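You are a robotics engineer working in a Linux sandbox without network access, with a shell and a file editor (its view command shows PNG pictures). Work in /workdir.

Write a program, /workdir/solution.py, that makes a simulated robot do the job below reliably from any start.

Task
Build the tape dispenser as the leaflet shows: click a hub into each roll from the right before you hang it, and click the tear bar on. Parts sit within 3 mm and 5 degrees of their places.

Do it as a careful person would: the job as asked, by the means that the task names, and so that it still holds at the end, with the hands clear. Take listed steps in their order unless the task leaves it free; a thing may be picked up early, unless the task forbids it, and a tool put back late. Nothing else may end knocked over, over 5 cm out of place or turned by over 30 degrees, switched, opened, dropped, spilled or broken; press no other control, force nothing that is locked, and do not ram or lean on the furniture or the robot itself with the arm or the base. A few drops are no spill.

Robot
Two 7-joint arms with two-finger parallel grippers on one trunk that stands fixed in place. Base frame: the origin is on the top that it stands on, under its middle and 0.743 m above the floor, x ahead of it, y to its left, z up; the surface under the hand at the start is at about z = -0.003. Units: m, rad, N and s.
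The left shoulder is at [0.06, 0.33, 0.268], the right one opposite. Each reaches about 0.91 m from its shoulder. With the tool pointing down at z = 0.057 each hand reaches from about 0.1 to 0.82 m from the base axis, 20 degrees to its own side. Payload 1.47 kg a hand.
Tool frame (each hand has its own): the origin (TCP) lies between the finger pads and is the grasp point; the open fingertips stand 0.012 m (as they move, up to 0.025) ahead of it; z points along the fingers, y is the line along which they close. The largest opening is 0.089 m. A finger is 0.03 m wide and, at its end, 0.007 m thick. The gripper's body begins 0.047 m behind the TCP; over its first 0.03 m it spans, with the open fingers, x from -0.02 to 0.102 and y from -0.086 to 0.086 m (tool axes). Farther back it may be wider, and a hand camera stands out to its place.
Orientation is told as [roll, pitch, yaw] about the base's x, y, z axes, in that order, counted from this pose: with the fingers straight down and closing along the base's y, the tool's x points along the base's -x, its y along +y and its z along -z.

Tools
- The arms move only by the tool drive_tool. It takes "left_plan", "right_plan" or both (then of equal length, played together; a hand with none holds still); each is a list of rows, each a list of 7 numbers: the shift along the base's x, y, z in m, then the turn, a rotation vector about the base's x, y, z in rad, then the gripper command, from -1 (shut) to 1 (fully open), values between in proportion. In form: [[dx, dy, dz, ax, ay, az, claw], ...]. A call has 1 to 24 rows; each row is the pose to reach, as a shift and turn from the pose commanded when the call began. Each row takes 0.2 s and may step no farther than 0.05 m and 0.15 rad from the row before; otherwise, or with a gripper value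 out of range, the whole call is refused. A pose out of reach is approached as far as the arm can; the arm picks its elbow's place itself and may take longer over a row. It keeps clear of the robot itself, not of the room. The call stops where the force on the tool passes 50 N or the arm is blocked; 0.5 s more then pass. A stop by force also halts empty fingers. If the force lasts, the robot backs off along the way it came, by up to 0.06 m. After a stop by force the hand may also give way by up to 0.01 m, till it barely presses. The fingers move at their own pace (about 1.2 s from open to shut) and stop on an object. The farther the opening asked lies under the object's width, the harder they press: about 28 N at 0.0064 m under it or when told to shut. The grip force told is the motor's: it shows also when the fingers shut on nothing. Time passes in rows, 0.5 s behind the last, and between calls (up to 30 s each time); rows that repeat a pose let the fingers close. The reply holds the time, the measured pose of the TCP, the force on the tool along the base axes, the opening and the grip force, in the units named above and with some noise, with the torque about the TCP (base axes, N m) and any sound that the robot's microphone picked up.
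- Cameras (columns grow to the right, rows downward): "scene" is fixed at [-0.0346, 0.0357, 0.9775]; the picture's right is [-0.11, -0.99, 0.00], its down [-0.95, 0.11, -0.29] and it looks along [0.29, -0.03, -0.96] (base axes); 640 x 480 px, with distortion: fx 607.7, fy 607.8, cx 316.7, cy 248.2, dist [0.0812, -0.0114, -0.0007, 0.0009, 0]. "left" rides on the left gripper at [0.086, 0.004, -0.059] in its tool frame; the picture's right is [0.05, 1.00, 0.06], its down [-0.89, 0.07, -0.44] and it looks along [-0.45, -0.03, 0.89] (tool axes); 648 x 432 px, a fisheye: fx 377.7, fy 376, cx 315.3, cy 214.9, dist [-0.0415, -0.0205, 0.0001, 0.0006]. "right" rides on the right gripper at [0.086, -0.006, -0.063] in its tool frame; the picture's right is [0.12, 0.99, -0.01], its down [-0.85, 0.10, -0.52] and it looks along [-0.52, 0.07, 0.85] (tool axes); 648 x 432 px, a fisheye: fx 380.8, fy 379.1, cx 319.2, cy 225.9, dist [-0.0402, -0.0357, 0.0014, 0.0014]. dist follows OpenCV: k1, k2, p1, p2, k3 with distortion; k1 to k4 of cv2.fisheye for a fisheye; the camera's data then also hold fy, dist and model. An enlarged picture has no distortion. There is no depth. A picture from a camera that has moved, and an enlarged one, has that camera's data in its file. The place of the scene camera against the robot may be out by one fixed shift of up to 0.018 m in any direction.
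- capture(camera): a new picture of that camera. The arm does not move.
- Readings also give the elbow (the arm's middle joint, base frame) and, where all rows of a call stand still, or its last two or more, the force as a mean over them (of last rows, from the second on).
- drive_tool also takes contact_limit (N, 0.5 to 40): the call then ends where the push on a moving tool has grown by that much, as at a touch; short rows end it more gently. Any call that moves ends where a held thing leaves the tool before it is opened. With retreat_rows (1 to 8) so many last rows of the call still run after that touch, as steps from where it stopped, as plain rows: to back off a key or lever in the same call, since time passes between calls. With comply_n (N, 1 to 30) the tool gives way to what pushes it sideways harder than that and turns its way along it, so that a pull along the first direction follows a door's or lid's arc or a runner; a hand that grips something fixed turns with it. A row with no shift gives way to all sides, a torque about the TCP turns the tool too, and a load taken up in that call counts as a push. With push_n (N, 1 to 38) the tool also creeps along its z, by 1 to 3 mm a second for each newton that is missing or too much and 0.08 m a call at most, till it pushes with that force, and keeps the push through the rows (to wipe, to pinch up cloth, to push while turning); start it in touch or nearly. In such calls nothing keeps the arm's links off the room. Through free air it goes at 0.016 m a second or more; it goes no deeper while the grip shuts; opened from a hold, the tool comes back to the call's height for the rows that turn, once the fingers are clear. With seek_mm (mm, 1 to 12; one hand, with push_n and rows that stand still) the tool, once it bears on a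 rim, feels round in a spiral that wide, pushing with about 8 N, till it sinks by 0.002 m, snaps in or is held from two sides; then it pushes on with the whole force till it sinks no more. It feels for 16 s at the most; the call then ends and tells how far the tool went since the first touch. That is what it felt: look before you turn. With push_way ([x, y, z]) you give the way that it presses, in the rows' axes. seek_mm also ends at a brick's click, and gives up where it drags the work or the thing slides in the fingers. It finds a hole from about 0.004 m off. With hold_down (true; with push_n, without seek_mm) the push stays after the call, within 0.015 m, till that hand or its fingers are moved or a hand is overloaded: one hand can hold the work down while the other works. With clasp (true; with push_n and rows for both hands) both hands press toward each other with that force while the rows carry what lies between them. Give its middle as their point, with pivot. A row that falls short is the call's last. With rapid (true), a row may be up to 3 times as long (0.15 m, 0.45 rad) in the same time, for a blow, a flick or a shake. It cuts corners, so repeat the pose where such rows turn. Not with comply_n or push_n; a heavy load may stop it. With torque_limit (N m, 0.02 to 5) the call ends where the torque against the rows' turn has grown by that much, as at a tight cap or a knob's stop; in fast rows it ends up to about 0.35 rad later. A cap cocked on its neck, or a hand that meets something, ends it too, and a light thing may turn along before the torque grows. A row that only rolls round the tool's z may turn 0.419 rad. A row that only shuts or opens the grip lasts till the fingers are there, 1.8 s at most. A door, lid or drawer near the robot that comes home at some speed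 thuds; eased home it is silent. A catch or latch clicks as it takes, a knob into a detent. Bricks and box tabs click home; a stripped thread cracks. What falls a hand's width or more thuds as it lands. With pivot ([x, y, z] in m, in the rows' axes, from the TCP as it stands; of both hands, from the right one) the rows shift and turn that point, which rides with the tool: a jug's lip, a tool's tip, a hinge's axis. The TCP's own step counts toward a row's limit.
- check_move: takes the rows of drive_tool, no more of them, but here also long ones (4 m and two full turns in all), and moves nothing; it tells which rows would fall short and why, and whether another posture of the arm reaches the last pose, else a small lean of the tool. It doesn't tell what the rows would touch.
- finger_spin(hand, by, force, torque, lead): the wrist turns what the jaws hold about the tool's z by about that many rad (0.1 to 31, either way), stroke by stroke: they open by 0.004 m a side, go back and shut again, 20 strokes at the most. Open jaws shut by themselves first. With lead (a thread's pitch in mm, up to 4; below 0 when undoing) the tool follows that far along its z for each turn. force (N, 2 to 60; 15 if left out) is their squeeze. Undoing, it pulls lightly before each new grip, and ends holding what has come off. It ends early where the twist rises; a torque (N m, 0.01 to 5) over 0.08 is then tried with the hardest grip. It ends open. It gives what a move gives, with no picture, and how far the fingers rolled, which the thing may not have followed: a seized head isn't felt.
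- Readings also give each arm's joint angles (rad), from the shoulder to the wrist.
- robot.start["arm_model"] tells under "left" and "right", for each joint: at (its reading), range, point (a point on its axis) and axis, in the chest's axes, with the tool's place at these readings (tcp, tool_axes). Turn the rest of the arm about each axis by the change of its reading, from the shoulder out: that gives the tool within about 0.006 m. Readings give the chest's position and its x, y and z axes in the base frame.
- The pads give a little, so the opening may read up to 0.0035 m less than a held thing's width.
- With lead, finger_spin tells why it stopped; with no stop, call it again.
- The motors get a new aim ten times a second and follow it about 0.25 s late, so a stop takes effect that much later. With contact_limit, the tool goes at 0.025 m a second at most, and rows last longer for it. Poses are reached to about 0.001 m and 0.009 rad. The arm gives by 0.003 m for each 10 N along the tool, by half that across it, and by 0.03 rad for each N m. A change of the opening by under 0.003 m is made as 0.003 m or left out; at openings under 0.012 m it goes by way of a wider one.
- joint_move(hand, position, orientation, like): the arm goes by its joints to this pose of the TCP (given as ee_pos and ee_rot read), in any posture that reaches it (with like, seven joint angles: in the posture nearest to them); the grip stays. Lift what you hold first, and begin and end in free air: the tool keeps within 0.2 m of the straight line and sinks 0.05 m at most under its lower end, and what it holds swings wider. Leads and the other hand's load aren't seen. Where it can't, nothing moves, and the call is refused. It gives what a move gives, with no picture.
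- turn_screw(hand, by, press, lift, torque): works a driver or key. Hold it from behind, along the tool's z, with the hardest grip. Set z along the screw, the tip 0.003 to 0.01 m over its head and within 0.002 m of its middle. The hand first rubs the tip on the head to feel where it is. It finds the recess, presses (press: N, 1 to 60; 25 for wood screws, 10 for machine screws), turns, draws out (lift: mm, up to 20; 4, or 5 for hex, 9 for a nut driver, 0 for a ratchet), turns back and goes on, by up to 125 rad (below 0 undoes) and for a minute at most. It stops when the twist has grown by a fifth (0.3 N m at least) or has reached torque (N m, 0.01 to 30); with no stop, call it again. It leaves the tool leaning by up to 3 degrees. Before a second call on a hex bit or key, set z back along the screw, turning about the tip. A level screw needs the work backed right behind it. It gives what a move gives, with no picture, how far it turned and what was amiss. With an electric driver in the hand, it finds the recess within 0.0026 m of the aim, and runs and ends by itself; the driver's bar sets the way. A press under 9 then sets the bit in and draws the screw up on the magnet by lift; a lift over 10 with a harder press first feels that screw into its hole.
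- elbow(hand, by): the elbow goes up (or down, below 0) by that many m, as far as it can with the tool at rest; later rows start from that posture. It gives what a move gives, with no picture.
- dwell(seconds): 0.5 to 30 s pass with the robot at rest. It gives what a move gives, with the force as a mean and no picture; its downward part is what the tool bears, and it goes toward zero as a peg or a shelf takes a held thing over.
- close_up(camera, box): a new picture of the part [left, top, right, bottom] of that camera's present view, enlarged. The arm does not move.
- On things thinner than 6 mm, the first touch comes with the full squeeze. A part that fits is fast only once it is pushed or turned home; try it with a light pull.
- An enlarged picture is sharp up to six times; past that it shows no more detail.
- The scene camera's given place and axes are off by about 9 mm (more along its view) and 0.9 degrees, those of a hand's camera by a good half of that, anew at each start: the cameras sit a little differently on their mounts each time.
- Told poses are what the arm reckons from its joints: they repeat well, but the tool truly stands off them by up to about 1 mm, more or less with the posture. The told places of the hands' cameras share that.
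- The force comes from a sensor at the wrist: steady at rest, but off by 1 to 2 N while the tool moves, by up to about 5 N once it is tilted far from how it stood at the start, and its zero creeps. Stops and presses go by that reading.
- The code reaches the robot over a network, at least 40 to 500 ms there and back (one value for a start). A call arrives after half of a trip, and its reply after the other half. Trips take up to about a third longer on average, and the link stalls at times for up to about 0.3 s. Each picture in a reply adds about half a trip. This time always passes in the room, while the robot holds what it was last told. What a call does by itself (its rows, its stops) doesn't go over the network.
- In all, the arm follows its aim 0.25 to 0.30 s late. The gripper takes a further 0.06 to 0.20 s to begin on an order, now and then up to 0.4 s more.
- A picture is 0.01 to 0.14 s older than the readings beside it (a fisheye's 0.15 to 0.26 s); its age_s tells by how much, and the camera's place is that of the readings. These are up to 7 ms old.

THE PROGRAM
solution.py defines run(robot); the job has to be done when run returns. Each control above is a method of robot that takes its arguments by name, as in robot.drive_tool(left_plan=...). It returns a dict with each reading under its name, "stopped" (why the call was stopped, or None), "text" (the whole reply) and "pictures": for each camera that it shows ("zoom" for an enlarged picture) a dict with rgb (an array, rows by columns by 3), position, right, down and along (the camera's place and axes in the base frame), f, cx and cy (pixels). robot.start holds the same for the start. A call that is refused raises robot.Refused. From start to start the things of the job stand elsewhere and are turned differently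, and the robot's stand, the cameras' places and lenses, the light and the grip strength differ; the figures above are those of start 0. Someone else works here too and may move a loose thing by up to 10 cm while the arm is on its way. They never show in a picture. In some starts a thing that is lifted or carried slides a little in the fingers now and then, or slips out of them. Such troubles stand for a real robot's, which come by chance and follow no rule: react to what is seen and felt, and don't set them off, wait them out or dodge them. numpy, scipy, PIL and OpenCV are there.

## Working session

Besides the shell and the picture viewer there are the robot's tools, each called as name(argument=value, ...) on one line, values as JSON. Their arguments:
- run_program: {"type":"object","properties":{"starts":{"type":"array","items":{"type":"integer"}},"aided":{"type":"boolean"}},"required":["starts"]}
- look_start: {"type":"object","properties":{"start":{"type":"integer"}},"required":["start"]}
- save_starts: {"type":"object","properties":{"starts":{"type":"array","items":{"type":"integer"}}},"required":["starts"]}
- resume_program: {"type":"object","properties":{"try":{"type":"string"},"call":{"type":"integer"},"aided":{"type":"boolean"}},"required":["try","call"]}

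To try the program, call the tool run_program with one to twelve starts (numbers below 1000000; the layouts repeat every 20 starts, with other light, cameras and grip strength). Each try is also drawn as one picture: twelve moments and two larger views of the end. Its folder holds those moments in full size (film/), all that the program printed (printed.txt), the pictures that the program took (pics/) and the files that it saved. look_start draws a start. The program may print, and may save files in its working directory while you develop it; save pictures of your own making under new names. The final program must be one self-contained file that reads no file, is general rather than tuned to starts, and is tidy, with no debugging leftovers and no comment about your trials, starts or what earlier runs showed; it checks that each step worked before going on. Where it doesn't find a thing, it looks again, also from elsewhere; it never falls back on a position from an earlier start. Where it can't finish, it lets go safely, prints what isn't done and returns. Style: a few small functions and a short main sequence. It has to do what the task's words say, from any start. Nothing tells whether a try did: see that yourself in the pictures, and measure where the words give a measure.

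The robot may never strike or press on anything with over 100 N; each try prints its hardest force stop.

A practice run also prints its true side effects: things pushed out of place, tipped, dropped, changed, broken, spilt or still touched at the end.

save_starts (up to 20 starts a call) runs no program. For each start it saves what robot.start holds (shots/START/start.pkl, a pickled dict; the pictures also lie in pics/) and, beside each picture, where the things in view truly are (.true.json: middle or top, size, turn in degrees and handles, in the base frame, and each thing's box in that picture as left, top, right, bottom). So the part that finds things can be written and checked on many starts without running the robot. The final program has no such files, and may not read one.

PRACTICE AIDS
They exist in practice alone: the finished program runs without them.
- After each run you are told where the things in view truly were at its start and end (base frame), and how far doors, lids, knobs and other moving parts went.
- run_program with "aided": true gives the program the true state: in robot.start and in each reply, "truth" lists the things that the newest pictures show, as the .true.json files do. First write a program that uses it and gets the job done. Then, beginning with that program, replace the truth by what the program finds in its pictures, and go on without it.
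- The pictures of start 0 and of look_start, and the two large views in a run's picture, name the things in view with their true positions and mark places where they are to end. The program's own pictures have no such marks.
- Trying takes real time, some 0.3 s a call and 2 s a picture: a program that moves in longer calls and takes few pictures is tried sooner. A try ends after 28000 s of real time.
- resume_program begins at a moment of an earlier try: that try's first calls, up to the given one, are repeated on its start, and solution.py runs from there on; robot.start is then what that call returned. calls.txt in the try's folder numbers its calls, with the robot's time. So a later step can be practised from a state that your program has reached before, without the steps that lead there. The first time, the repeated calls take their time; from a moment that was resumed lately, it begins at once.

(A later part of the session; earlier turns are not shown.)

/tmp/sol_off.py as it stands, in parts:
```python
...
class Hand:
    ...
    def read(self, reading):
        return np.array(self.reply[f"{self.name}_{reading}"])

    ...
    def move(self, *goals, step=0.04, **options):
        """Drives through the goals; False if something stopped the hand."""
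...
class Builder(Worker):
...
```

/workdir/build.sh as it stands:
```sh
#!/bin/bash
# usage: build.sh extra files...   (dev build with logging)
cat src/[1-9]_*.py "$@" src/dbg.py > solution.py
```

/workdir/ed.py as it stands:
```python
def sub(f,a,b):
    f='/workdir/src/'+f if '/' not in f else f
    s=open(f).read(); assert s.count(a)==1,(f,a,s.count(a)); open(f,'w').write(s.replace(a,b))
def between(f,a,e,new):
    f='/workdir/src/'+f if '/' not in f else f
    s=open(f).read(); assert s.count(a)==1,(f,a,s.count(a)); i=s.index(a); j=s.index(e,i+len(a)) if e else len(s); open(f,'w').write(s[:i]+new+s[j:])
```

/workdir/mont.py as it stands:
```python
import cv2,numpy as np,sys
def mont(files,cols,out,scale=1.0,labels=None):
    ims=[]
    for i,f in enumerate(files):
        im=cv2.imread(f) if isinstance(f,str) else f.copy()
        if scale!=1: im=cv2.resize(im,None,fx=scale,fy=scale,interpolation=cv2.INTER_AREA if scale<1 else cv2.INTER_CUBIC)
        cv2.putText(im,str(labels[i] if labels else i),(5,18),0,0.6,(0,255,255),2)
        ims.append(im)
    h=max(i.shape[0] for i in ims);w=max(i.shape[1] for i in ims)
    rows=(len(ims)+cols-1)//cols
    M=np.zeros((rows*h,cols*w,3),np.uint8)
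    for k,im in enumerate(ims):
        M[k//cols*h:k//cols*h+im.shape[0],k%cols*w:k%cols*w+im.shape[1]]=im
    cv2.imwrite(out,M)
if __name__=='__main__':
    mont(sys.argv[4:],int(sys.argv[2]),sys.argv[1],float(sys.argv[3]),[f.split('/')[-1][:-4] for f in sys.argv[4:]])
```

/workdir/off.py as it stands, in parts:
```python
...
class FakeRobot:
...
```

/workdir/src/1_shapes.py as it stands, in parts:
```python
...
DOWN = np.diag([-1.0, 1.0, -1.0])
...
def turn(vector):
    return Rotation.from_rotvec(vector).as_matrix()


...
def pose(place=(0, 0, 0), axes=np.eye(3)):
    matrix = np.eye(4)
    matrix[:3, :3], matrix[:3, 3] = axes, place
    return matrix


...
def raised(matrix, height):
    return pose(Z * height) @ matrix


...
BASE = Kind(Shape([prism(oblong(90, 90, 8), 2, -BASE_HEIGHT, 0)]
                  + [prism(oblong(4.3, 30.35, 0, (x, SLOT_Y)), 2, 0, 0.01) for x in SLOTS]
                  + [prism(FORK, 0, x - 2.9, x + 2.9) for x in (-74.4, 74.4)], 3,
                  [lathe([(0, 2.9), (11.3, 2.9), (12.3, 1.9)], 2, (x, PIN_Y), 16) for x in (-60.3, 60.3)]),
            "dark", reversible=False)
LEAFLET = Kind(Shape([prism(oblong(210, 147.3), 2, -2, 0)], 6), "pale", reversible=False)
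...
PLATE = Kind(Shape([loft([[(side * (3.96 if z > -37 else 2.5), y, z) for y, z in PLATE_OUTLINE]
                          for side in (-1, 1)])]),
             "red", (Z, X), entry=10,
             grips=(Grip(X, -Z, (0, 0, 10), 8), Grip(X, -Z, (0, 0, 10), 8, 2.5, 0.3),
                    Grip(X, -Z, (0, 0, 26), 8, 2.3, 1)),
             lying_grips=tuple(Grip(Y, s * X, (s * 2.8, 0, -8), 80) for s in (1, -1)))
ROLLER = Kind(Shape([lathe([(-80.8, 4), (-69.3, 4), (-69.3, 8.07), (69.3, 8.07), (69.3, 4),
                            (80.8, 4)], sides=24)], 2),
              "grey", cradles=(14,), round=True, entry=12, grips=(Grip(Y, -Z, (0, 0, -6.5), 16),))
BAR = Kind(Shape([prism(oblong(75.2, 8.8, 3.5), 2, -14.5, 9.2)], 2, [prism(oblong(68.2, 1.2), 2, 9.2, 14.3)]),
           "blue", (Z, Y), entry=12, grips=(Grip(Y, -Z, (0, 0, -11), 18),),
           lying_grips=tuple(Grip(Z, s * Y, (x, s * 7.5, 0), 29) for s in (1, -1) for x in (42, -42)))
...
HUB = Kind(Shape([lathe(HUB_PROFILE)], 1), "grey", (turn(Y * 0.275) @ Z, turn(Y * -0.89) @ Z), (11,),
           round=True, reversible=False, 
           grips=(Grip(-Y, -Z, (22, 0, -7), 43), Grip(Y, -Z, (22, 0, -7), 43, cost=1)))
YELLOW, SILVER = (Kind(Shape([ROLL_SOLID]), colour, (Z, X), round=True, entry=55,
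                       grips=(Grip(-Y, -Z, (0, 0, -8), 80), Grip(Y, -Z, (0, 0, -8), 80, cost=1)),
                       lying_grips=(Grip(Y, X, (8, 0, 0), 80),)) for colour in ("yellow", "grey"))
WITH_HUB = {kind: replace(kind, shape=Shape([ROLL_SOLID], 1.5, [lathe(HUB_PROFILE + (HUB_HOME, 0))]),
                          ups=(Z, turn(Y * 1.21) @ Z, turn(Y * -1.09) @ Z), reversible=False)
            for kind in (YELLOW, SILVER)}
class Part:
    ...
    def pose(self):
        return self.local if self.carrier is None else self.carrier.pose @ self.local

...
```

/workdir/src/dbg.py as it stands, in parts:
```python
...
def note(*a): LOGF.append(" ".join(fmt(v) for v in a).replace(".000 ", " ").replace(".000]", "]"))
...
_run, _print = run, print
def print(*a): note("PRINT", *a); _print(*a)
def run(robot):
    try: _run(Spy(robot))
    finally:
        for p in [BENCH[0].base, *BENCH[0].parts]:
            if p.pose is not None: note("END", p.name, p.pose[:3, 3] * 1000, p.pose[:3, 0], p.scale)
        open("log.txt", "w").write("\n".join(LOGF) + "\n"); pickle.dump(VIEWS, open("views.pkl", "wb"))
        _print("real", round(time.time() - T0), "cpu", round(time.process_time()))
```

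run_program(starts=[3,7])

```text
start 3: the program crashed; ended at 67 s after 22 calls; force stops 0; side effects: none; picture: runs/010_start3/film.png
truly, at the start (base frame, m): tape dispenser base middle [0.252, 0.049, 0.015], turned -84.0 degrees; side plate middle [0.498, 0.304, 0.033], turned 71.0 degrees; side plate middle [0.479, 0.281, 0.033], turned 59.0 degrees; side plate middle [0.468, 0.215, 0.033], turned 71.0 degrees; side plate middle [0.453, 0.171, 0.033], turned 71.0 degrees; guide roller middle [0.395, 0.265, 0.013], turned 161.0 degrees; silver reflective tape roll middle [0.334, -0.187, 0.036], turned 173.0 degrees; yellow reflective tape roll middle [0.226, -0.174, 0.036], turned 172.0 degrees; tear bar middle [0.347, 0.292, 0.012], turned 83.0 degrees; tape hub middle [0.322, -0.285, 0.023], turned 173.0 degrees; tape hub middle [0.213, -0.271, 0.023], turned 173.0 degrees; dispenser parts tray middle [0.418, 0.257, 0.005], turned -109.0 degrees; tape dispenser leaflet middle [0.603, 0.008, 0.125], turned -104.0 degrees; reflective tape tray middle [0.273, -0.231, 0.009], turned -97.0 degrees
truly, at the end (base frame, m): tape dispenser base middle [0.252, 0.049, 0.015], turned -84.0 degrees; side plate middle [0.498, 0.304, 0.033], turned 71.0 degrees; side plate middle [0.479, 0.281, 0.033], turned 59.0 degrees; side plate middle [0.468, 0.215, 0.033], turned 71.0 degrees; side plate middle [0.453, 0.171, 0.033], turned 71.0 degrees; guide roller middle [0.395, 0.265, 0.013], turned 161.0 degrees; silver reflective tape roll middle [0.334, -0.187, 0.036], turned 173.0 degrees; yellow reflective tape roll middle [0.226, -0.174, 0.036], turned 172.0 degrees; tear bar middle [0.347, 0.292, 0.012], turned 83.0 degrees; tape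 hub middle [0.322, -0.285, 0.023], turned 173.0 degrees; tape hub middle [0.213, -0.271, 0.023], turned 173.0 degrees; reflective tape tray middle [0.273, -0.231, 0.009], turned -97.0 degrees; tape dispenser leaflet middle [0.603, 0.008, 0.125], turned -104.0 degrees
real 89 cpu 37
Traceback (most recent call last):
  File "solution.py", line 1085, in run
    try: _run(Spy(robot))
         ~~~~^^^^^^^^^^^^
  File "solution.py", line 1012, in run
    b.pick([roll], lambda part: part.alikes(b.seat((-45.8, SLOT_Y, 51))), [b.left])
    ~~~~~~^^^^^^^^^^^^^^^^^^^^^^^^^^^^^^^^^^^^^^^^^^^^^^^^^^^^^^^^^^^^^^^^^^^^^^^^^
  File "solution.py", line 927, in pick
    self.reach_for(hand, part, inv(tool) @ part.pose, opening)
    ~~~~~~~~~~~~~~^^^^^^^^^^^^^^^^^^^^^^^^^^^^^^^^^^^^^^^^^^^^
  File "solution.py", line 903, in reach_for
    views = [self.look(hand, part)]
             ~~~~~~~~~^^^^^^^^^^^^
  File "solution.py", line 885, in look
    return hand.photo(part.pose[:3, 3], part.kind.shape.radius + 0.02)
           ~~~~~~~~~~^^^^^^^^^^^^^^^^^^^^^^^^^^^^^^^^^^^^^^^^^^^^^^^^^
  File "solution.py", line 659, in photo
    return View(self.robot.close_up(camera=self.name, box=box.astype(int).tolist())["pictures"]["zoom"], self)
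  File "solution.py", line 1074, in _spy_init
    state = [(p.name, [BASE,LEAFLET,PLATE,ROLLER,BAR,HUB,YELLOW,SILVER,*WITH_HUB.values()].index(p.kind), p.scale, p.pose, p.carrier and p.carrier.name) for p in [BENCH[0].base, BENCH[0].leaflet, *BENCH[0].parts]] if BENCH else None
                      ~~~~~~~~~~~~~~~~~~~~~~~~~~~~~~~~~~~~~~~~~~~~~~~~~~~~~~~~~~~~~~~~~~~~~~~~~~^^^^^^^^
ValueError: Kind(shape=<<run_path>.Shape object at 0x7fa40105cf50>, colour='grey', ups=(array([0., 0., 1.]), array([1., 0., 0.])), cradles=(), round=True, reversible=False, entry=55, grips=(Grip(closing=array([-0., -1., -0.]), approach=array([-0., -0., -1.]), tips=(0, 0, -8), width=80, gap=5, cost=0), Grip(closing=array([0., 1., 0.]), approach=array([-0., -0., -1.]), tips=(0, 0, -8), width=80, gap=5, cost=1)), lying_grips=(Grip(closing=array([0., 1., 0.]), approach=array([1., 0., 0.]), tips=(8, 0, 0), width=80, gap=5, cost=0),)) is not in list

start 7: the program crashed; ended at 65 s after 21 calls; force stops 0; side effects: none; picture: runs/010_start7/film.png
truly, at the start (base frame, m): tape dispenser base middle [0.271, -0.007, 0.021], turned 148.0 degrees; side plate middle [0.462, 0.283, 0.041], turned 78.0 degrees; side plate middle [0.45, 0.255, 0.041], turned 65.0 degrees; side plate middle [0.441, 0.182, 0.041], turned 78.0 degrees; side plate middle [0.429, 0.16, 0.041], turned 75.0 degrees; guide roller middle [0.356, 0.226, 0.019], turned 168.0 degrees; silver reflective tape roll middle [0.354, -0.219, 0.043], turned -5.0 degrees; yellow reflective tape roll middle [0.235, -0.209, 0.043], turned -5.0 degrees; tear bar middle [0.294, 0.211, 0.011], turned -113.0 degrees; tape hub middle [0.345, -0.327, 0.03], turned -5.0 degrees; tape hub middle [0.227, -0.317, 0.03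], turned 175.0 degrees; tape dispenser leaflet middle [0.574, -0.063, 0.129], turned -100.0 degrees; reflective tape tray middle [0.29, -0.27, 0.014], turned -95.0 degrees; dispenser parts tray middle [0.381, 0.221, 0.009], turned -102.0 degrees
truly, at the end (base frame, m): tape dispenser base middle [0.271, -0.007, 0.021], turned 148.0 degrees; side plate middle [0.462, 0.283, 0.041], turned 78.0 degrees; side plate middle [0.45, 0.255, 0.041], turned 65.0 degrees; side plate middle [0.441, 0.182, 0.041], turned 78.0 degrees; side plate middle [0.429, 0.16, 0.041], turned 75.0 degrees; guide roller middle [0.356, 0.226, 0.019], turned 168.0 degrees; silver reflective tape roll middle [0.354, -0.219, 0.043], turned -5.0 degrees; yellow reflective tape roll middle [0.235, -0.209, 0.043], turned -5.0 degrees; tear bar middle [0.294, 0.211, 0.011], turned -113.0 degrees; tape hub middle [0.345, -0.327, 0.03], turned -5.0 degrees; tape hub middle [0.227, -0.317, 0.03], turned 175.0 degrees; reflective tape tray middle [0.29, -0.27, 0.014], turned -95.0 degrees; tape dispenser leaflet middle [0.574, -0.063, 0.129], turned -100.0 degrees
real 91 cpu 42
Traceback (most recent call last):
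  File "solution.py", line 1085, in run
    try: _run(Spy(robot))
         ~~~~^^^^^^^^^^^^
  File "solution.py", line 1012, in run
    b.pick([roll], lambda part: part.alikes(b.seat((-45.8, SLOT_Y, 51))), [b.left])
    ~~~~~~^^^^^^^^^^^^^^^^^^^^^^^^^^^^^^^^^^^^^^^^^^^^^^^^^^^^^^^^^^^^^^^^^^^^^^^^^
  File "solution.py", line 927, in pick
    self.reach_for(hand, part, inv(tool) @ part.pose, opening)
    ~~~~~~~~~~~~~~^^^^^^^^^^^^^^^^^^^^^^^^^^^^^^^^^^^^^^^^^^^^
  File "solution.py", line 903, in reach_for
    views = [self.look(hand, part)]
             ~~~~~~~~~^^^^^^^^^^^^
  File "solution.py", line 885, in look
    return hand.photo(part.pose[:3, 3], part.kind.shape.radius + 0.02)
           ~~~~~~~~~~^^^^^^^^^^^^^^^^^^^^^^^^^^^^^^^^^^^^^^^^^^^^^^^^^
  File "solution.py", line 659, in photo
    return View(self.robot.close_up(camera=self.name, box=box.astype(int).tolist())["pictures"]["zoom"], self)
  File "solution.py", line 1074, in _spy_init
    state = [(p.name, [BASE,LEAFLET,PLATE,ROLLER,BAR,HUB,YELLOW,SILVER,*WITH_HUB.values()].index(p.kind), p.scale, p.pose, p.carrier and p.carrier.name) for p in [BENCH[0].base, BENCH[0].leaflet, *BENCH[0].parts]] if BENCH else None
                      ~~~~~~~~~~~~~~~~~~~~~~~~~~~~~~~~~~~~~~~~~~~~~~~~~~~~~~~~~~~~~~~~~~~~~~~~~~^^^^^^^^
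ValueError: Kind(shape=<<run_path>.Shape object at 0x7f4593eecf50>, colour='grey', ups=(array([0., 0., 1.]), array([1., 0., 0.])), cradles=(), round=True, reversible=False, entry=55, grips=(Grip(closing=array([-0., -1., -0.]), approach=array([-0., -0., -1.]), tips=(0, 0, -8), width=80, gap=5, cost=0), Grip(closing=array([0., 1., 0.]), approach=array([-0., -0., -1.]), tips=(0, 0, -8), width=80, gap=5, cost=1)), lying_grips=(Grip(closing=array([0., 1., 0.]), approach=array([1., 0., 0.]), tips=(8, 0, 0), width=80, gap=5, cost=0),)) is not in list
```

```bash
cd /workdir && python3 - <<'EOF'
from ed import *
sub('dbg.py',"[BASE,LEAFLET,PLATE,ROLLER,BAR,HUB,YELLOW,SILVER,*WITH_HUB.values()].index(p.kind)","[k.shape for k in [BASE,LEAFLET,PLATE,ROLLER,BAR,HUB,YELLOW,SILVER,*WITH_HUB.values()]].index(p.kind.shape)")
sub('dbg.py',"    finally:\n","    except Exception as e: note(traceback.format_exc()); _print('EXC', repr(e)[:200])\n    finally:\n")
EOF
./build.sh src/t_run.py && python3 -c "import solution"
```

```text
(no output)
```

run_program(starts=[3,7])

```text
start 3: the program ran to its end; ended at 107 s after 45 calls; force stops 0; side effects: td roll silver is still touched; td hub1 is still touched; picture: runs/011_start3/film.png
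truly, at the start (base frame, m): tape dispenser base middle [0.252, 0.049, 0.015], turned -84.0 degrees; side plate middle [0.498, 0.304, 0.033], turned 71.0 degrees; side plate middle [0.479, 0.281, 0.033], turned 59.0 degrees; side plate middle [0.468, 0.215, 0.033], turned 71.0 degrees; side plate middle [0.453, 0.171, 0.033], turned 71.0 degrees; guide roller middle [0.395, 0.265, 0.013], turned 161.0 degrees; silver reflective tape roll middle [0.334, -0.187, 0.036], turned 173.0 degrees; yellow reflective tape roll middle [0.226, -0.174, 0.036], turned 172.0 degrees; tear bar middle [0.347, 0.292, 0.012], turned 83.0 degrees; tape hub middle [0.322, -0.285, 0.023], turned 173.0 degrees; tape hub middle [0.213, -0.271, 0.023], turned 173.0 degrees; dispenser parts tray middle [0.418, 0.257, 0.005], turned -109.0 degrees; tape dispenser leaflet middle [0.603, 0.008, 0.125], turned -104.0 degrees; reflective tape tray middle [0.273, -0.231, 0.009], turned -97.0 degrees
truly, at the end (base frame, m): tape dispenser base middle [0.252, 0.049, 0.015], turned -84.0 degrees; side plate middle [0.498, 0.304, 0.033], turned 71.0 degrees; side plate middle [0.479, 0.281, 0.033], turned 59.0 degrees; side plate middle [0.468, 0.215, 0.033], turned 71.0 degrees; side plate middle [0.453, 0.171, 0.033], turned 71.0 degrees; guide roller middle [0.395, 0.265, 0.013], turned 161.0 degrees; silver reflective tape roll middle [0.371, 0.377, 0.287], turned -95.0 degrees; yellow reflective tape roll middle [0.226, -0.173, 0.036], turned 172.0 degrees; tear bar middle [0.347, 0.292, 0.012], turned 83.0 degrees; tape hub middle [0.322, -0.285, 0.023], turned 173.0 degrees; tape hub middle [0.231, -0.274, 0.168], turned 169.0 degrees; reflective tape tray middle [0.273, -0.231, 0.009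], turned -97.0 degrees; dispenser parts tray middle [0.418, 0.257, 0.005], turned -109.0 degrees; small orange t-shirt middle [0.457, 0.578, 0.028], its own corners (two of the hem, then the upper outer ends) [[0.373, 0.585, -0.001], [0.444, 0.585, -0.002], [0.474, 0.466, -0.003], [0.42, 0.664, -0.003]], the middle of its top edge [0.524, 0.533, 0.001], 20% lying open; ironing tub middle [0.535, 0.545, 0.031], turned -105.0 degrees; small orange t-shirt middle [0.62, 0.521, 0.028], its own corners (two of the hem, then the upper outer ends) [[0.589, 0.52, -0.002], [0.613, 0.505, -0.003], [0.661, 0.423, -0.003], [0.633, 0.621, -0.002]], the middle of its top edge [0.669, 0.539, -0.002], 20% lying open
EXC Setback('the right hand did not arrive (stopped in row 6 (right hand): the arm was blocked (forearm on something outside); the commanded pose is now the measured one)')
real 133 cpu 33

start 7: the program ran to its end; ended at 211 s after 130 calls; force stops 0; side effects: td roll silver is still touched; picture: runs/011_start7/film.png
truly, at the start (base frame, m): tape dispenser base middle [0.271, -0.007, 0.021], turned 148.0 degrees; side plate middle [0.462, 0.283, 0.041], turned 78.0 degrees; side plate middle [0.45, 0.255, 0.041], turned 65.0 degrees; side plate middle [0.441, 0.182, 0.041], turned 78.0 degrees; side plate middle [0.429, 0.16, 0.041], turned 75.0 degrees; guide roller middle [0.356, 0.226, 0.019], turned 168.0 degrees; silver reflective tape roll middle [0.354, -0.219, 0.043], turned -5.0 degrees; yellow reflective tape roll middle [0.235, -0.209, 0.043], turned -5.0 degrees; tear bar middle [0.294, 0.211, 0.011], turned -113.0 degrees; tape hub middle [0.345, -0.327, 0.03], turned -5.0 degrees; tape hub middle [0.227, -0.317,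 0.03], turned 175.0 degrees; tape dispenser leaflet middle [0.574, -0.063, 0.129], turned -100.0 degrees; reflective tape tray middle [0.29, -0.27, 0.014], turned -95.0 degrees; dispenser parts tray middle [0.381, 0.221, 0.009], turned -102.0 degrees
truly, at the end (base frame, m): tape dispenser base middle [0.271, -0.007, 0.021], turned 148.0 degrees; side plate middle [0.462, 0.283, 0.041], turned 78.0 degrees; side plate middle [0.45, 0.255, 0.041], turned 65.0 degrees; side plate middle [0.441, 0.182, 0.041], turned 78.0 degrees; side plate middle [0.429, 0.16, 0.041], turned 75.0 degrees; guide roller middle [0.356, 0.226, 0.019], turned 168.0 degrees; silver reflective tape roll middle [0.332, -0.002, 0.185], turned -90.0 degrees; yellow reflective tape roll middle [0.235, -0.209, 0.043], turned -5.0 degrees; tear bar middle [0.294, 0.211, 0.011], turned -113.0 degrees; tape hub middle [0.345, -0.327, 0.03], turned -5.0 degrees; tape hub middle [0.329, -0.002, 0.184], turned 90.0 degrees; tape dispenser leaflet middle [0.574, -0.063, 0.129], turned -100.0 degrees; dispenser parts tray middle [0.381, 0.221, 0.009], turned -102.0 degrees; reflective tape tray middle [0.29, -0.27, 0.014], turned -95.0 degrees
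real 334 cpu 39
```

```bash
cd /workdir; grep -v "^  \|^END\|^find\|^calib" runs/011_start7/log.txt | cut -c1-200 | tail -42; grep -i "sound\|click" runs/011_start7/log.txt | cut -c100-400; echo; grep "#" runs/011_start3/log.txt | tail -5 | cut -c1-250
```

```text
reach right [0.214 -0.339 0.042] right hand would fall short: row 5, 6, 7 (row 5: the arm would meet the robot's body; short by 0.031 m and 0.489 rad; no clear posture reaches the last pose from here)
reach right [0.347 -0.306 0.046] right hand would fall short: row 6, 7 (row 6: joint 2, 7 at its end (1 is at the shoulder); short by 0.003 m and 0.349 rad; another posture of the arm reaches the last
reach right [0.224 -0.340 0.046] right hand would fall short: row 4 (row 4: joint 2, 4 at its end (1 is at the shoulder); short by 0.014 m and 0.0 rad; another posture of the arm reaches the last pose
reach right [0.342 -0.305 0.045] right hand would fall short: row 6, 7 (row 6: joint 2, 7 at its end (1 is at the shoulder); short by 0.003 m and 0.401 rad; another posture of the arm reaches the last
reach right [0.353 -0.306 0.045] right hand would fall short: row 6, 7 (row 6: joint 2, 7 at its end (1 is at the shoulder); short by 0.003 m and 0.279 rad; another posture of the arm reaches the last
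reach right [0.219 -0.340 0.045] right hand would fall short: row 3, 4 (row 3: joint 2, 4 at its end (1 is at the shoulder); short by 0.031 m and 0.105 rad; no clear posture reaches the last pose from
chose right 1.122
confirm hub [0.836] [254] [-0.024 1.798 0.822] [0.017 0.037 -0.006]
confirm hub [0.836 0.867] [249 231] [0.319 0.087 0.175] [0.004 0.010 -0]
confirm silver roll [0.610 0.764] [93 230] [0.674 -0.607 -0.331] [0.002 0.006 -0.007]
confirm hub [0.837 0.529] [208 139] [-0.856 3.017 0.278] [0.076 0.036 0.050]
confirm silver roll [0.912 0.771] [195 185] [0.006 0.011 0.036] [0.003 -0.002 -0]
confirm hub [0.780 0.408] [169 67] [0.341 0.005 -0.927] [0.013 0.017 0.033]
free [28.965 -0.083 0.453] roll [0.001 -0.050 0.086] F [-0.298 -0.102 0.175] [-0.099 -0.706 -0.179]
at 24 [23.733 0.116 -0.182] roll [0.001 -0.050 0.086] F [-0.299 -0.138 0.039] [0.100 -0.741 -0.317]
at 21 [21.624 0.173 -0.439] roll [0.001 -0.050 0.086] F [-0.299 -0.138 0.039] [-0.099 -0.706 -0.179]
at 18 [17.272 1.035 0.246] roll [0.103 -0.237 0.208] F [-0.509 1.157 -0.594] [0.411 -1.740 0.603]
at 15 [15.292 0.189 0.411] roll [-0.613 -0.650 0.323] F [0.982 2.976 -0.939] [-1.179 -3.610 1.035]
at 12 [12.097 -0.227 0.269] roll [-0.308 -0.871 0.082] F [1.281 4.114 -0.511] [-1.479 -4.612 0.571]
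at 9 [9.410 0.382 -0.053] roll [-0.105 -0.706 -0.178] F [0.795 3.135 0.775] [-1.192 -3.993 -0.692]
at 7 [6.275 0.275 0.219] roll [-0.105 -0.620 -0.128] F [0.890 3.437 0.256] [-1.089 -4.230 -0.484]
at 5 [5.157 0.410 0.151] roll [-0.205 -0.447 -0.027] F [0.696 3.084 0.863] [-0.895 -3.927 -1.004]
push 16.0 [15.745 -0.030 0.188] roll [-0.006 0.173 0.101] F [-0.398 0.157 0.327] [-0.202 -0.728 -0.538]
push 15.0 [14.644 -0.070 0.061] roll [-0.006 0.173 0.101] F [-0.398 0.157 0.327] [-0.300 -0.829 -0.364]
push 14.0 [13.741 0.077 -0.191] roll [-0.006 0.173 0.101] F [-0.199 0.295 0.289] [-0.102 -0.641 -0.488]
push 13.0 [12.741 0.160 -0.132] roll [-0.006 0.173 0.101] F [-0.100 0.259 0.152] [-0.101 -0.951 -0.553]
push 12.0 [11.652 -0.707 0.763] roll [-0.006 0.086 0.050] F [-0.198 0.158 0.325] [-0.201 -0.865 -0.501]
push 11.0 [10.650 -0.523 0.649] roll [-0.006 0.173 0.101] F [-0.299 0.121 0.190] [-0.202 -0.815 -0.588]
push 10.0 [9.849 -0.476 0.569] roll [-0.006 0.173 0.101] F [-0.300 0.172 0.103] [-0.102 -0.728 -0.538]
push 9.0 [8.749 0.435 0.995] roll [-0.006 0.173 0.101] F [-0.299 0.035 0.139] [-0.201 -0.692 -0.401]
push 8.0 [8.280 0.235 0.943] roll [-0.608 0.444 0.034] F [2.003 0.115 0.393] [-2.301 -1.045 -0.584]
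push 7.0 [7.912 0.158 1.076] roll [-0.918 0.342 0.209] F [2.502 0.254 0.353] [-3.001 -1.048 -0.578]
push 6.0 [7.044 -0.008 1.164] roll [-1.724 0.016 0.375] F [3.903 0.691 0.593] [-4.203 -1.347 -0.856]
push 5.0 [6.446 -0.024 1.392] roll [-2.223 -0.036 0.465] F [4.400 1.016 0.430] [-4.900 -1.587 -0.641]
push 4.0 [5.789 -0.087 1.104] roll [-2.743 0.062 0.297] F [5.811 0.677 1.606] [-6.311 -1.471 -1.832]
push 3.0 [4.995 -0.132 1.780] roll [-3.439 -0.042 0.699] F [6.503 1.355 0.837] [-6.601 -2.112 -0.929]
push 2.0 [4.740 -0.101 1.629] roll [-3.746 0.008 0.616] F [6.909 1.177 1.539] [-7.207 -1.934 -1.629]
push 1.0 [4.041 -0.327 1.621] roll [-4.540 -0.211 1.191] F [8.003 2.189 1.190] [-8.303 -2.622 -1.439]
push 0.0 [3.563 -0.232 1.508] roll [-5.053 -0.162 1.110] F [9.009 2.013 1.888] [-9.109 -2.582 -2.102]
push -1.0 [2.787 -0.223 1.677] roll [-5.772 -0.028 1.080] F [10.213 2.248 2.475] [-10.312 -2.781 -2.553]
push -2.0 [2.221 -0.523 1.797] roll [-6.271 -0.167 1.120] F [10.914 2.596 2.670] [-11.113 -3.130 -2.747]
push -3.0 [1.822 -0.712 1.923] roll [-6.882 -0.529 1.148] F [11.511 3.059 2.470] [-11.610 -3.455 -2.584]

  #41 r 97.600 [217.400 -250.600 69.900] [-0.022 -0.003 -1.700] F [0.0, 0.5, 0.0] w 50.200 q [1.2, -1.4, -1.2, 3.1, -1.1, 1.5, -0.2] 
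  #42 r 100.300 [215.300 -250.600 41.900] [-0.025 0 -1.700] F [-0.1, 0.2, 0.3] w 50.200 q [1.2, -1.4, -1.3, 3.2, -1.3, 1.4, -0.2] {'contact_limit': 6}
  #43 r 102.400 [215.400 -250.600 42] [-0.023 0 -1.700] F [-0.2, 0.5, 0.5] w 40.300 q [1.2, -1.4, -1.3, 3.2, -1.3, 1.4, -0.2] 
  #44 r 103.900 [215 -250.600 61.800] [-0.023 0 -1.700] F [-0.1, 0.1, -0.3] w 40.300 q [1.2, -1.4, -1.2, 3.1, -1.2, 1.4, -0.2] 
  #45 r 106.700 [231.100 -253.900 187] [-0.024 0.038 -1.562] F [0.0, 0.4, -0.1] w 40.300 q [1.3, -1.5, -0.7, 2.9, -0.7, 1.7, -0.4]  the right forearm leant on something, up to 46 N hardest press of base, trunk or arm so far: 45 N stops so far: 1 stop
```

```bash
cd /workdir && python3 mont.py v/a.png 4 0.6 $(ls runs/011_start7/pics/*zoom.png | tail -7) runs/011_start7/film/09*
```

```text
(no output)
```

View /workdir/v/a.png

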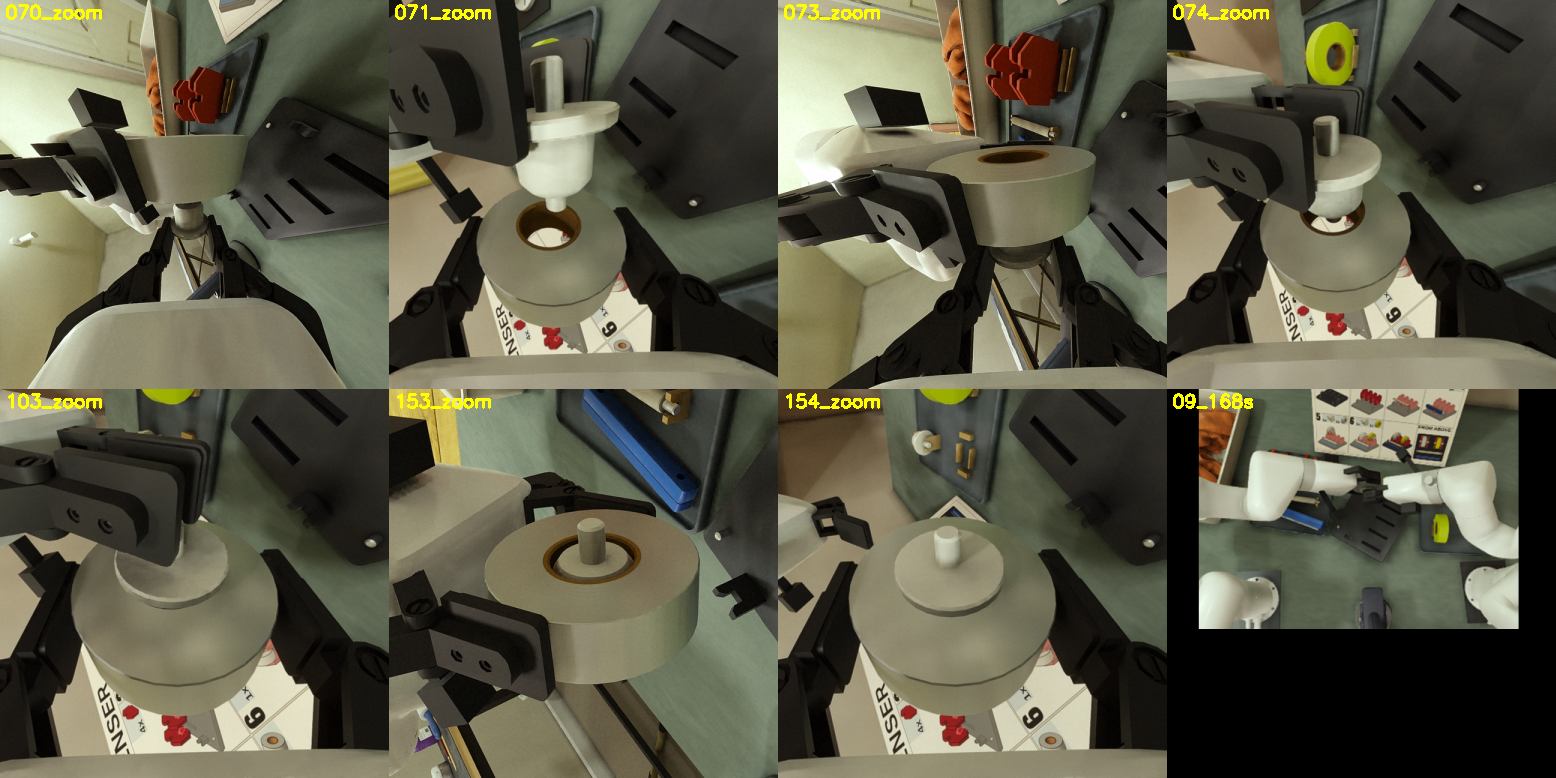

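```bash
cd /workdir && python3 - <<'EOF'
from off import *
s=FakeRobot(3).start
for j in range(7): print({k:np.round(v[j],3).tolist() for k,v in s['arm_model']['right'].items() if k in('at','range','point','axis')})
print(s['arm_model']['right']['tcp'])
EOF
grep -n "push -3" -B2 runs/011_start7/log.txt | cut -c1-120; sed -n 120,131p runs/011_start7/calls.txt | cut -c1-100
cp src/t_run.py src/t_hub.py
cat > src/t_run.py <<'EOF'
def run(robot):
    b = Builder(robot)
    def cap(h, tag):
        p = robot.capture(camera=h.name)["pictures"][h.name]; cv2.imwrite(f"room_{tag}.png", p["rgb"][..., ::-1]); pickle.dump({k: v for k, v in p.items() if k != "rgb"}, open(f"room_{tag}.pkl", "wb"))
    def jm(h, goal):
        q = h.read("joint angles"); bearing = np.arctan2(*(goal[:3, 3] - 0.3 * goal[:3, 2] - h.shoulder)[1::-1])
        like = [bearing, q[1], 0, q[3], 0, q[5], q[6]]
        t = h.reply["t"]
        h.reply = robot.joint_move(hand=h.name, position=goal[:3, 3].tolist(), orientation=Rotation.from_matrix(goal[:3, :3] @ DOWN).as_euler("xyz").tolist(), like=[float(x) for x in like])
        note("JM", h.name, q, "->", h.read("joint angles"), h.read("elbow"), (h.pose - goal)[:3, 3] * 1000, h.reply["t"] - t, h.reply["stopped"])
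    for h in b.hands: jm(h, raised(h.pose, 0.3 - h.pose[2, 3]))
    jm(b.right, pose([0.33, -0.25, 0.3], turn(Z * -0.4) @ DOWN))
    for k, (x, y) in enumerate([(0.36, 0.1), (0.22, 0.08)]):
        b.left.move(pose([x, y, 0.4], turn(X * -1.35) @ turn(Z * 0.0) @ turn(Y * 0.75) @ DOWN)); cap(b.left, f"l{k}")
    b.left.move(pose([0.36, 0.4, 0.3], turn(Z * 0.6) @ DOWN))
    for k, (x, y) in enumerate([(0.36, 0.03), (0.24, 0.03)]):
        b.right.move(pose([x, y, 0.4], turn(X * 1.35) @ turn(Y * 0.6) @ DOWN)); cap(b.right, f"r{k}")
EOF
./build.sh src/t_run.py && python3 -c "import solution"
```

```text
{'at': 0.965, 'range': [-3.054, 3.054], 'point': [0.06, -0.33, 0.0], 'axis': [0.0, 0.0, 1.0]}
{'at': -0.354, 'range': [-2.025, 2.059], 'point': [0.06, -0.33, 0.0], 'axis': [-0.822, 0.57, 0.0]}
{'at': -0.312, 'range': [-3.054, 3.054], 'point': [0.002, -0.414, 0.275], 'axis': [-0.198, -0.285, 0.938]}
{'at': 2.168, 'range': [-0.052, 3.159], 'point': [0.042, -0.384, 0.292], 'axis': [-0.618, 0.779, 0.106]}
{'at': -0.109, 'range': [-3.054, 3.054], 'point': [0.316, -0.165, 0.279], 'axis': [0.74, 0.622, -0.255]}
{'at': 1.313, 'range': [-1.658, 3.107], 'point': [0.316, -0.165, 0.279], 'axis': [-0.644, 0.765, 0.001]}
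{'at': -2.442, 'range': [-3.054, 3.054], 'point': [0.374, -0.116, 0.182], 'axis': [-0.0, 0.001, -1.0]}
[0.3741, -0.1158, 0.0326]
179-  #124 r 202 [303.800 -14.700 193.200] [-1.003 0.038 3.096] F [-11.6, 0.8, 3.8] w 16.500 q [0.6, -0.4, 0.1, 2.8, 1.6
180-  #125 r 203.300 [303.800 -14.600 193.200] [-1.003 0.038 3.096] F [-11.5, 0.7, 3.9] w 16.500 q [0.6, -0.4, 0.1, 2.8,
181:push -3.0 [1.822 -0.712 1.923] roll [-6.882 -0.529 1.148] F [11.511 3.059 2.470] [-11.610 -3.455 -2.584]
120 196.9 s drive_tool
121 198.3 s drive_tool
122 199.4 s drive_tool
123 200.8 s drive_tool
124 202.0 s drive_tool
125 203.3 s drive_tool
126 206.2 s drive_tool
127 208.5 s drive_tool
128 210.5 s drive_tool
129 210.7 s close_up
130 211.1 s close_up
```

run_program(starts=[3,9])

```text
start 3: the program ran to its end; ended at 25 s after 12 calls; force stops 0; side effects: none; picture: runs/012_start3/film.png
truly, at the start (base frame, m): tape dispenser base middle [0.252, 0.049, 0.015], turned -84.0 degrees; side plate middle [0.498, 0.304, 0.033], turned 71.0 degrees; side plate middle [0.479, 0.281, 0.033], turned 59.0 degrees; side plate middle [0.468, 0.215, 0.033], turned 71.0 degrees; side plate middle [0.453, 0.171, 0.033], turned 71.0 degrees; guide roller middle [0.395, 0.265, 0.013], turned 161.0 degrees; silver reflective tape roll middle [0.334, -0.187, 0.036], turned 173.0 degrees; yellow reflective tape roll middle [0.226, -0.174, 0.036], turned 172.0 degrees; tear bar middle [0.347, 0.292, 0.012], turned 83.0 degrees; tape hub middle [0.322, -0.285, 0.023], turned 173.0 degrees; tape hub middle [0.213, -0.271, 0.023], turned 173.0 degrees; dispenser parts tray middle [0.418, 0.257, 0.005], turned -109.0 degrees; tape dispenser leaflet middle [0.603, 0.008, 0.125], turned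 -104.0 degrees; reflective tape tray middle [0.273, -0.231, 0.009], turned -97.0 degrees
truly, at the end (base frame, m): tape dispenser base middle [0.252, 0.049, 0.015], turned -84.0 degrees; side plate middle [0.498, 0.304, 0.033], turned 71.0 degrees; side plate middle [0.479, 0.281, 0.033], turned 59.0 degrees; side plate middle [0.468, 0.215, 0.033], turned 71.0 degrees; side plate middle [0.453, 0.171, 0.033], turned 71.0 degrees; guide roller middle [0.395, 0.265, 0.013], turned 161.0 degrees; silver reflective tape roll middle [0.334, -0.187, 0.036], turned 173.0 degrees; yellow reflective tape roll middle [0.226, -0.174, 0.036], turned 172.0 degrees; tear bar middle [0.347, 0.292, 0.012], turned 83.0 degrees; tape hub middle [0.322, -0.285, 0.023], turned 173.0 degrees; tape hub middle [0.213, -0.271, 0.023], turned 173.0 degrees; small orange t-shirt middle [0.457, 0.578, 0.028], its own corners (two of the hem, then the upper outer ends) [[0.373, 0.585, -0.001], [0.444, 0.585, -0.002], [0.474, 0.466, -0.003], [0.42, 0.664, -0.003]], the middle of its top edge [0.524, 0.533, 0.001], 20% lying open; dispenser parts tray middle [0.418, 0.257, 0.005], turned -109.0 degrees; ironing tub middle [0.535, 0.545, 0.031], turned -105.0 degrees; small orange t-shirt middle [0.62, 0.521, 0.028], its own corners (two of the hem, then the upper outer ends) [[0.589, 0.52, -0.002], [0.613, 0.505, -0.003], [0.661, 0.423, -0.003], [0.633, 0.621, -0.002]], the middle of its top edge [0.669, 0.539, -0.002], 20% lying open
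real 23 cpu 1

start 9: the program ran to its end; ended at 38 s after 14 calls; force stops 0; side effects: none; picture: runs/012_start9/film.png
truly, at the start (base frame, m): tape dispenser base middle [0.193, 0.109, 0.015], turned -149.0 degrees; side plate middle [0.493, 0.305, 0.034], turned 60.0 degrees; side plate middle [0.469, 0.241, 0.034], turned 61.0 degrees; side plate middle [0.444, 0.221, 0.034], turned 60.0 degrees; side plate middle [0.42, 0.179, 0.034], turned 60.0 degrees; guide roller middle [0.381, 0.286, 0.013], turned 150.0 degrees; silver reflective tape roll middle [0.227, -0.133, 0.036], turned -31.0 degrees; yellow reflective tape roll middle [0.13, -0.074, 0.036], turned -31.0 degrees; tear bar middle [0.339, 0.314, 0.011], turned -133.0 degrees; tape hub middle [0.175, -0.22, 0.023], turned -31.0 degrees; tape hub middle [0.079, -0.16, 0.023], turned -31.0 degrees; tape dispenser leaflet middle [0.532, -0.022, 0.124], turned -121.0 degrees; dispenser parts tray middle [0.402, 0.274, 0.004], turned -120.0 degrees; small orange t-shirt middle [0.545, 0.588, 0.027], its own corners (two of the hem, then the upper outer ends) [[0.466, 0.616, -0.002], [0.534, 0.598, -0.003], [0.532, 0.475, -0.004], [0.532, 0.68, -0.004]], the middle of its top edge [0.598, 0.526, 0.0], 20% lying open; ironing tub middle [0.612, 0.535, 0.028], turned -120.0 degrees; small orange t-shirt middle [0.687, 0.489, 0.026], its own corners (two of the hem, then the upper outer ends) [[0.657, 0.496, -0.003], [0.676, 0.476, -0.004], [0.701, 0.384, -0.004], [0.726, 0.583, -0.003]], the middle of its top edge [0.739, 0.493, -0.003], 21% lying open
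truly, at the end (base frame, m): tape dispenser base middle [0.193, 0.109, 0.015], turned -149.0 degrees; side plate middle [0.493, 0.305, 0.034], turned 60.0 degrees; side plate middle [0.469, 0.241, 0.034], turned 61.0 degrees; side plate middle [0.444, 0.221, 0.034], turned 60.0 degrees; side plate middle [0.42, 0.179, 0.034], turned 60.0 degrees; guide roller middle [0.381, 0.286, 0.013], turned 150.0 degrees; silver reflective tape roll middle [0.227, -0.133, 0.036], turned -31.0 degrees; yellow reflective tape roll middle [0.13, -0.074, 0.036], turned -31.0 degrees; tear bar middle [0.339, 0.314, 0.011], turned -133.0 degrees; tape hub middle [0.175, -0.22, 0.023], turned -31.0 degrees; tape hub middle [0.079, -0.16, 0.023], turned -31.0 degrees; dispenser parts tray middle [0.402, 0.274, 0.004], turned -120.0 degrees; small orange t-shirt middle [0.545, 0.588, 0.027], its own corners (two of the hem, then the upper outer ends) [[0.466, 0.616, -0.002], [0.534, 0.598, -0.003], [0.532, 0.475, -0.004], [0.532, 0.68, -0.004]], the middle of its top edge [0.598, 0.526, 0.0], 20% lying open; ironing tub middle [0.612, 0.535, 0.028], turned -120.0 degrees; tape dispenser leaflet middle [0.532, -0.022, 0.124], turned -121.0 degrees; small orange t-shirt middle [0.687, 0.489, 0.026], its own corners (two of the hem, then the upper outer ends) [[0.657, 0.496, -0.003], [0.676, 0.476, -0.004], [0.701, 0.384, -0.004], [0.726, 0.583, -0.003]], the middle of its top edge [0.739, 0.493, -0.003], 21% lying open
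real 32 cpu 1
```

```bash
cd /workdir && grep -h "JM\|leant" runs/012_start*/log.txt | cut -c1-220; python3 mont.py v/a.png 3 0.8 runs/012_start3/room_{l0,l1,r0}.png runs/012_start9/room_{l0,l1,r0}.png
cat > solution.py <<'EOF'
import numpy as np
def run(robot):
    c = 2*0.016/0.089-1
    for k in range(34):
        r = robot.drive_tool(right_plan=[[0.001,0,0,0,0,0,c]]*3, left_plan=[[-0.001,0,0,0,0,0,-1]]*3)
        extra = [l for l in r["text"].splitlines() if not l.startswith(("t:", "left_", "right_", "chest", "left joints", "right joints"))]
        print(k, round((r["left_ee_pos"][0]-r["right_ee_pos"][0])*1000,1), r["right_ft_force"][0], r["left_width"], *extra, [k for k in r if "sound" in k] or "")
        if r["right_ft_force"][0] < -38 or extra: break
EOF
```

```text
JM left [1.234 -0.531 -0.731 2.196 -0.353 1.370 -2.492] -> [0.086 -0.380 0.197 2.203 0.079 1.311 -2.894] [-0.002 0.325 0.559] [0 -0.300 -0.100] 2.300 None
JM right [0.965 -0.354 -0.312 2.168 -0.110 1.312 -2.442] -> [0.621 -0.335 -0.021 2.173 -0.005 1.304 -2.536] [0.023 -0.358 0.562] [0.100 -0.100 -0.200] 3.800 None
JM right [0.621 -0.335 -0.021 2.173 -0.005 1.304 -2.536] -> [0.367 -0.684 -0.059 2.423 -0.035 1.405 -2.412] [-0.074 -0.385 0.528] [0.400 -0.300 0.200] 1.600 None
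KEYS {'the right upper arm leant on something, up to 15 N': ''}
  #11 r 24.400 [238.800 30 399.700] [1.384 0.124 0.588] F [-0.2, -0.1, 0.0] w 88.800 q [2.1, -1.3, -1.1, 2.5, 0.3, 0.7, -2.8]  the right upper arm leant on something, up to 15 N
JM left [-1.110 -0.255 0.913 2.021 0.211 1.285 2.869] -> [-0.075 -0.150 -0.023 1.997 0 1.292 3.044] [0.068 0.332 0.566] [0.500 0.400 0.200] 2.100 None
JM right [0.648 -0.194 0.033 2.079 0.005 1.255 -2.461] -> [0.648 -0.199 0.033 2.046 0.005 1.295 -2.461] [0.054 -0.332 0.566] [-0.400 -0.100 0.100] 3.200 None
JM right [0.648 -0.199 0.033 2.046 0.005 1.295 -2.461] -> [0.412 -0.485 0.033 2.272 0.010 1.356 -2.466] [-0.023 -0.364 0.552] [33 66 6.300] 2.300 stopped (right hand): the arm was blocked (forearm on something outside); 
KEYS {'stopped in row 5 (right hand)': 'the arm was blocked (upper arm on something outside); the commanded pose is now the measured one', 'the right upper arm leant on something, up to 44 N': ''}
  #13 r 37.400 [279.900 42.800 397.800] [1.386 0.127 0.592] F [1.6, 0.9, -0.1] w 88.800 q [2.1, -1.2, -1.2, 2.4, 0.3, 0.8, -2.9]  the right upper arm leant on something, up to 44 N hardest press of base, trunk or arm so 
```

View /workdir/v/a.png

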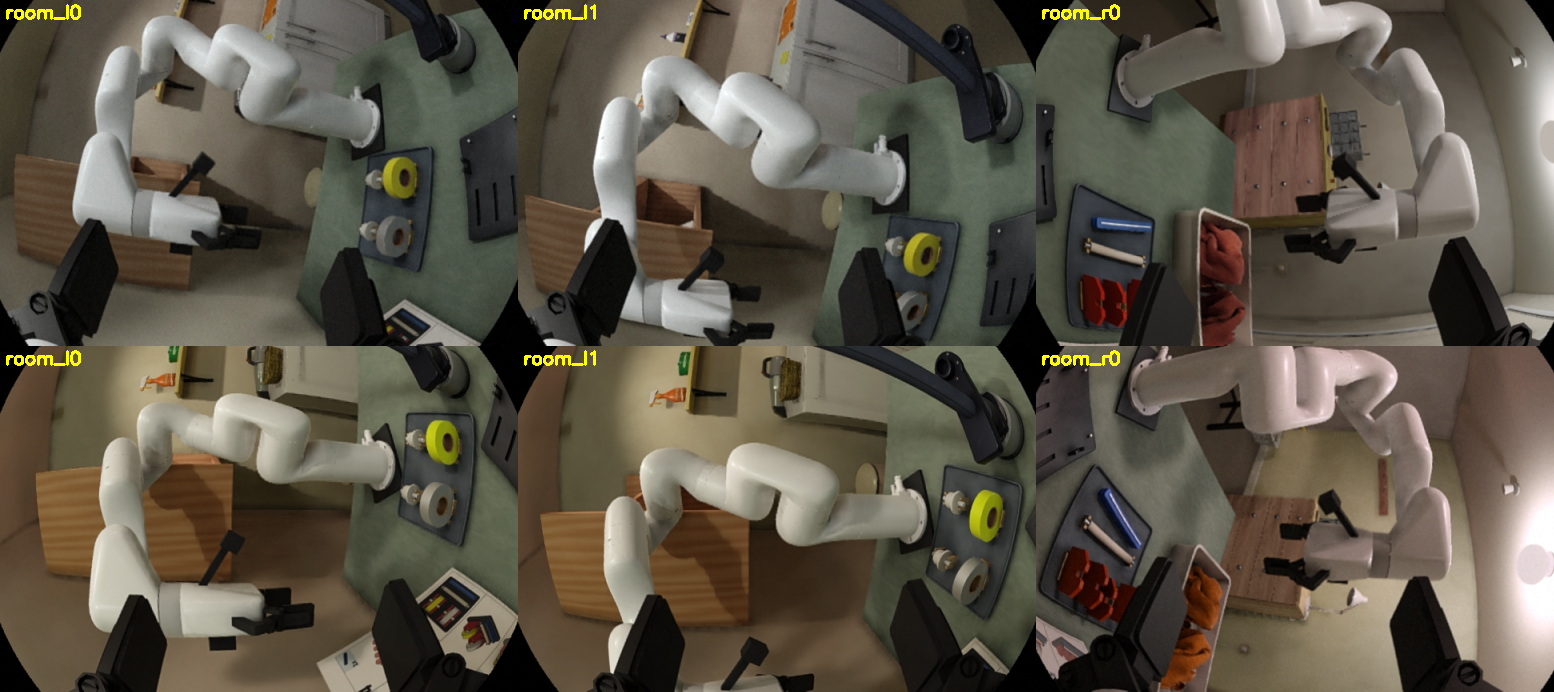

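resume_program(try="011_start7", call=125)

```text
start 7: the program ran to its end; ended at 229 s after 18 calls; force stops 0; side effects: td roll silver is still touched; td hub1 is still touched; picture: runs/013_start7/film.png
truly, at the start (base frame, m): tape dispenser base middle [0.271, -0.007, 0.021], turned 148.0 degrees; side plate middle [0.462, 0.283, 0.041], turned 78.0 degrees; side plate middle [0.45, 0.255, 0.041], turned 65.0 degrees; side plate middle [0.441, 0.182, 0.041], turned 78.0 degrees; side plate middle [0.429, 0.16, 0.041], turned 75.0 degrees; guide roller middle [0.356, 0.226, 0.019], turned 168.0 degrees; silver reflective tape roll middle [0.354, -0.219, 0.043], turned -5.0 degrees; yellow reflective tape roll middle [0.235, -0.209, 0.043], turned -5.0 degrees; tear bar middle [0.294, 0.211, 0.011], turned -113.0 degrees; tape hub middle [0.345, -0.327, 0.03], turned -5.0 degrees; tape hub middle [0.227, -0.317, 0.03], turned 175.0 degrees; tape dispenser leaflet middle [0.574, -0.063, 0.129], turned -100.0 degrees; reflective tape tray middle [0.29, -0.27, 0.014], turned -95.0 degrees; dispenser parts tray middle [0.381, 0.221, 0.009], turned -102.0 degrees
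truly, at the end (base frame, m): tape dispenser base middle [0.271, -0.007, 0.021], turned 148.0 degrees; side plate middle [0.462, 0.283, 0.041], turned 78.0 degrees; side plate middle [0.45, 0.255, 0.041], turned 65.0 degrees; side plate middle [0.441, 0.182, 0.041], turned 78.0 degrees; side plate middle [0.429, 0.16, 0.041], turned 75.0 degrees; guide roller middle [0.356, 0.226, 0.019], turned 168.0 degrees; silver reflective tape roll middle [0.341, 0.004, 0.187], turned -88.0 degrees; yellow reflective tape roll middle [0.235, -0.209, 0.043], turned -5.0 degrees; tear bar middle [0.294, 0.211, 0.011], turned -113.0 degrees; tape hub middle [0.345, -0.327, 0.03], turned -5.0 degrees; tape hub middle [0.339, 0.004, 0.186], turned 91.0 degrees; tape dispenser leaflet middle [0.574, -0.063, 0.129], turned -100.0 degrees; dispenser parts tray middle [0.381, 0.221, 0.009], turned -102.0 degrees; reflective tape tray middle [0.29, -0.27, 0.014], turned -95.0 degrees
0 33.3 -13.6 0.0816 
1 33.4 -15.2 0.0816 
2 33.3 -16.0 0.0816 
3 33.2 -17.6 0.0816 
4 33.2 -20.0 0.0816 
5 33.0 -21.3 0.0816 
6 33.0 -22.4 0.0816 
7 33.1 -23.9 0.0816 
8 32.9 -24.7 0.0816 
9 32.6 -26.5 0.0816 
10 32.6 -28.1 0.0816 
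11 32.6 -29.6 0.0816 
12 32.6 -31.4 0.0816 
13 32.6 -32.9 0.0816 
14 32.1 -34.4 0.0816 
15 32.1 -36.6 0.0816 
16 32.0 -37.8 0.0816 
17 31.9 -39.7 0.0816
```

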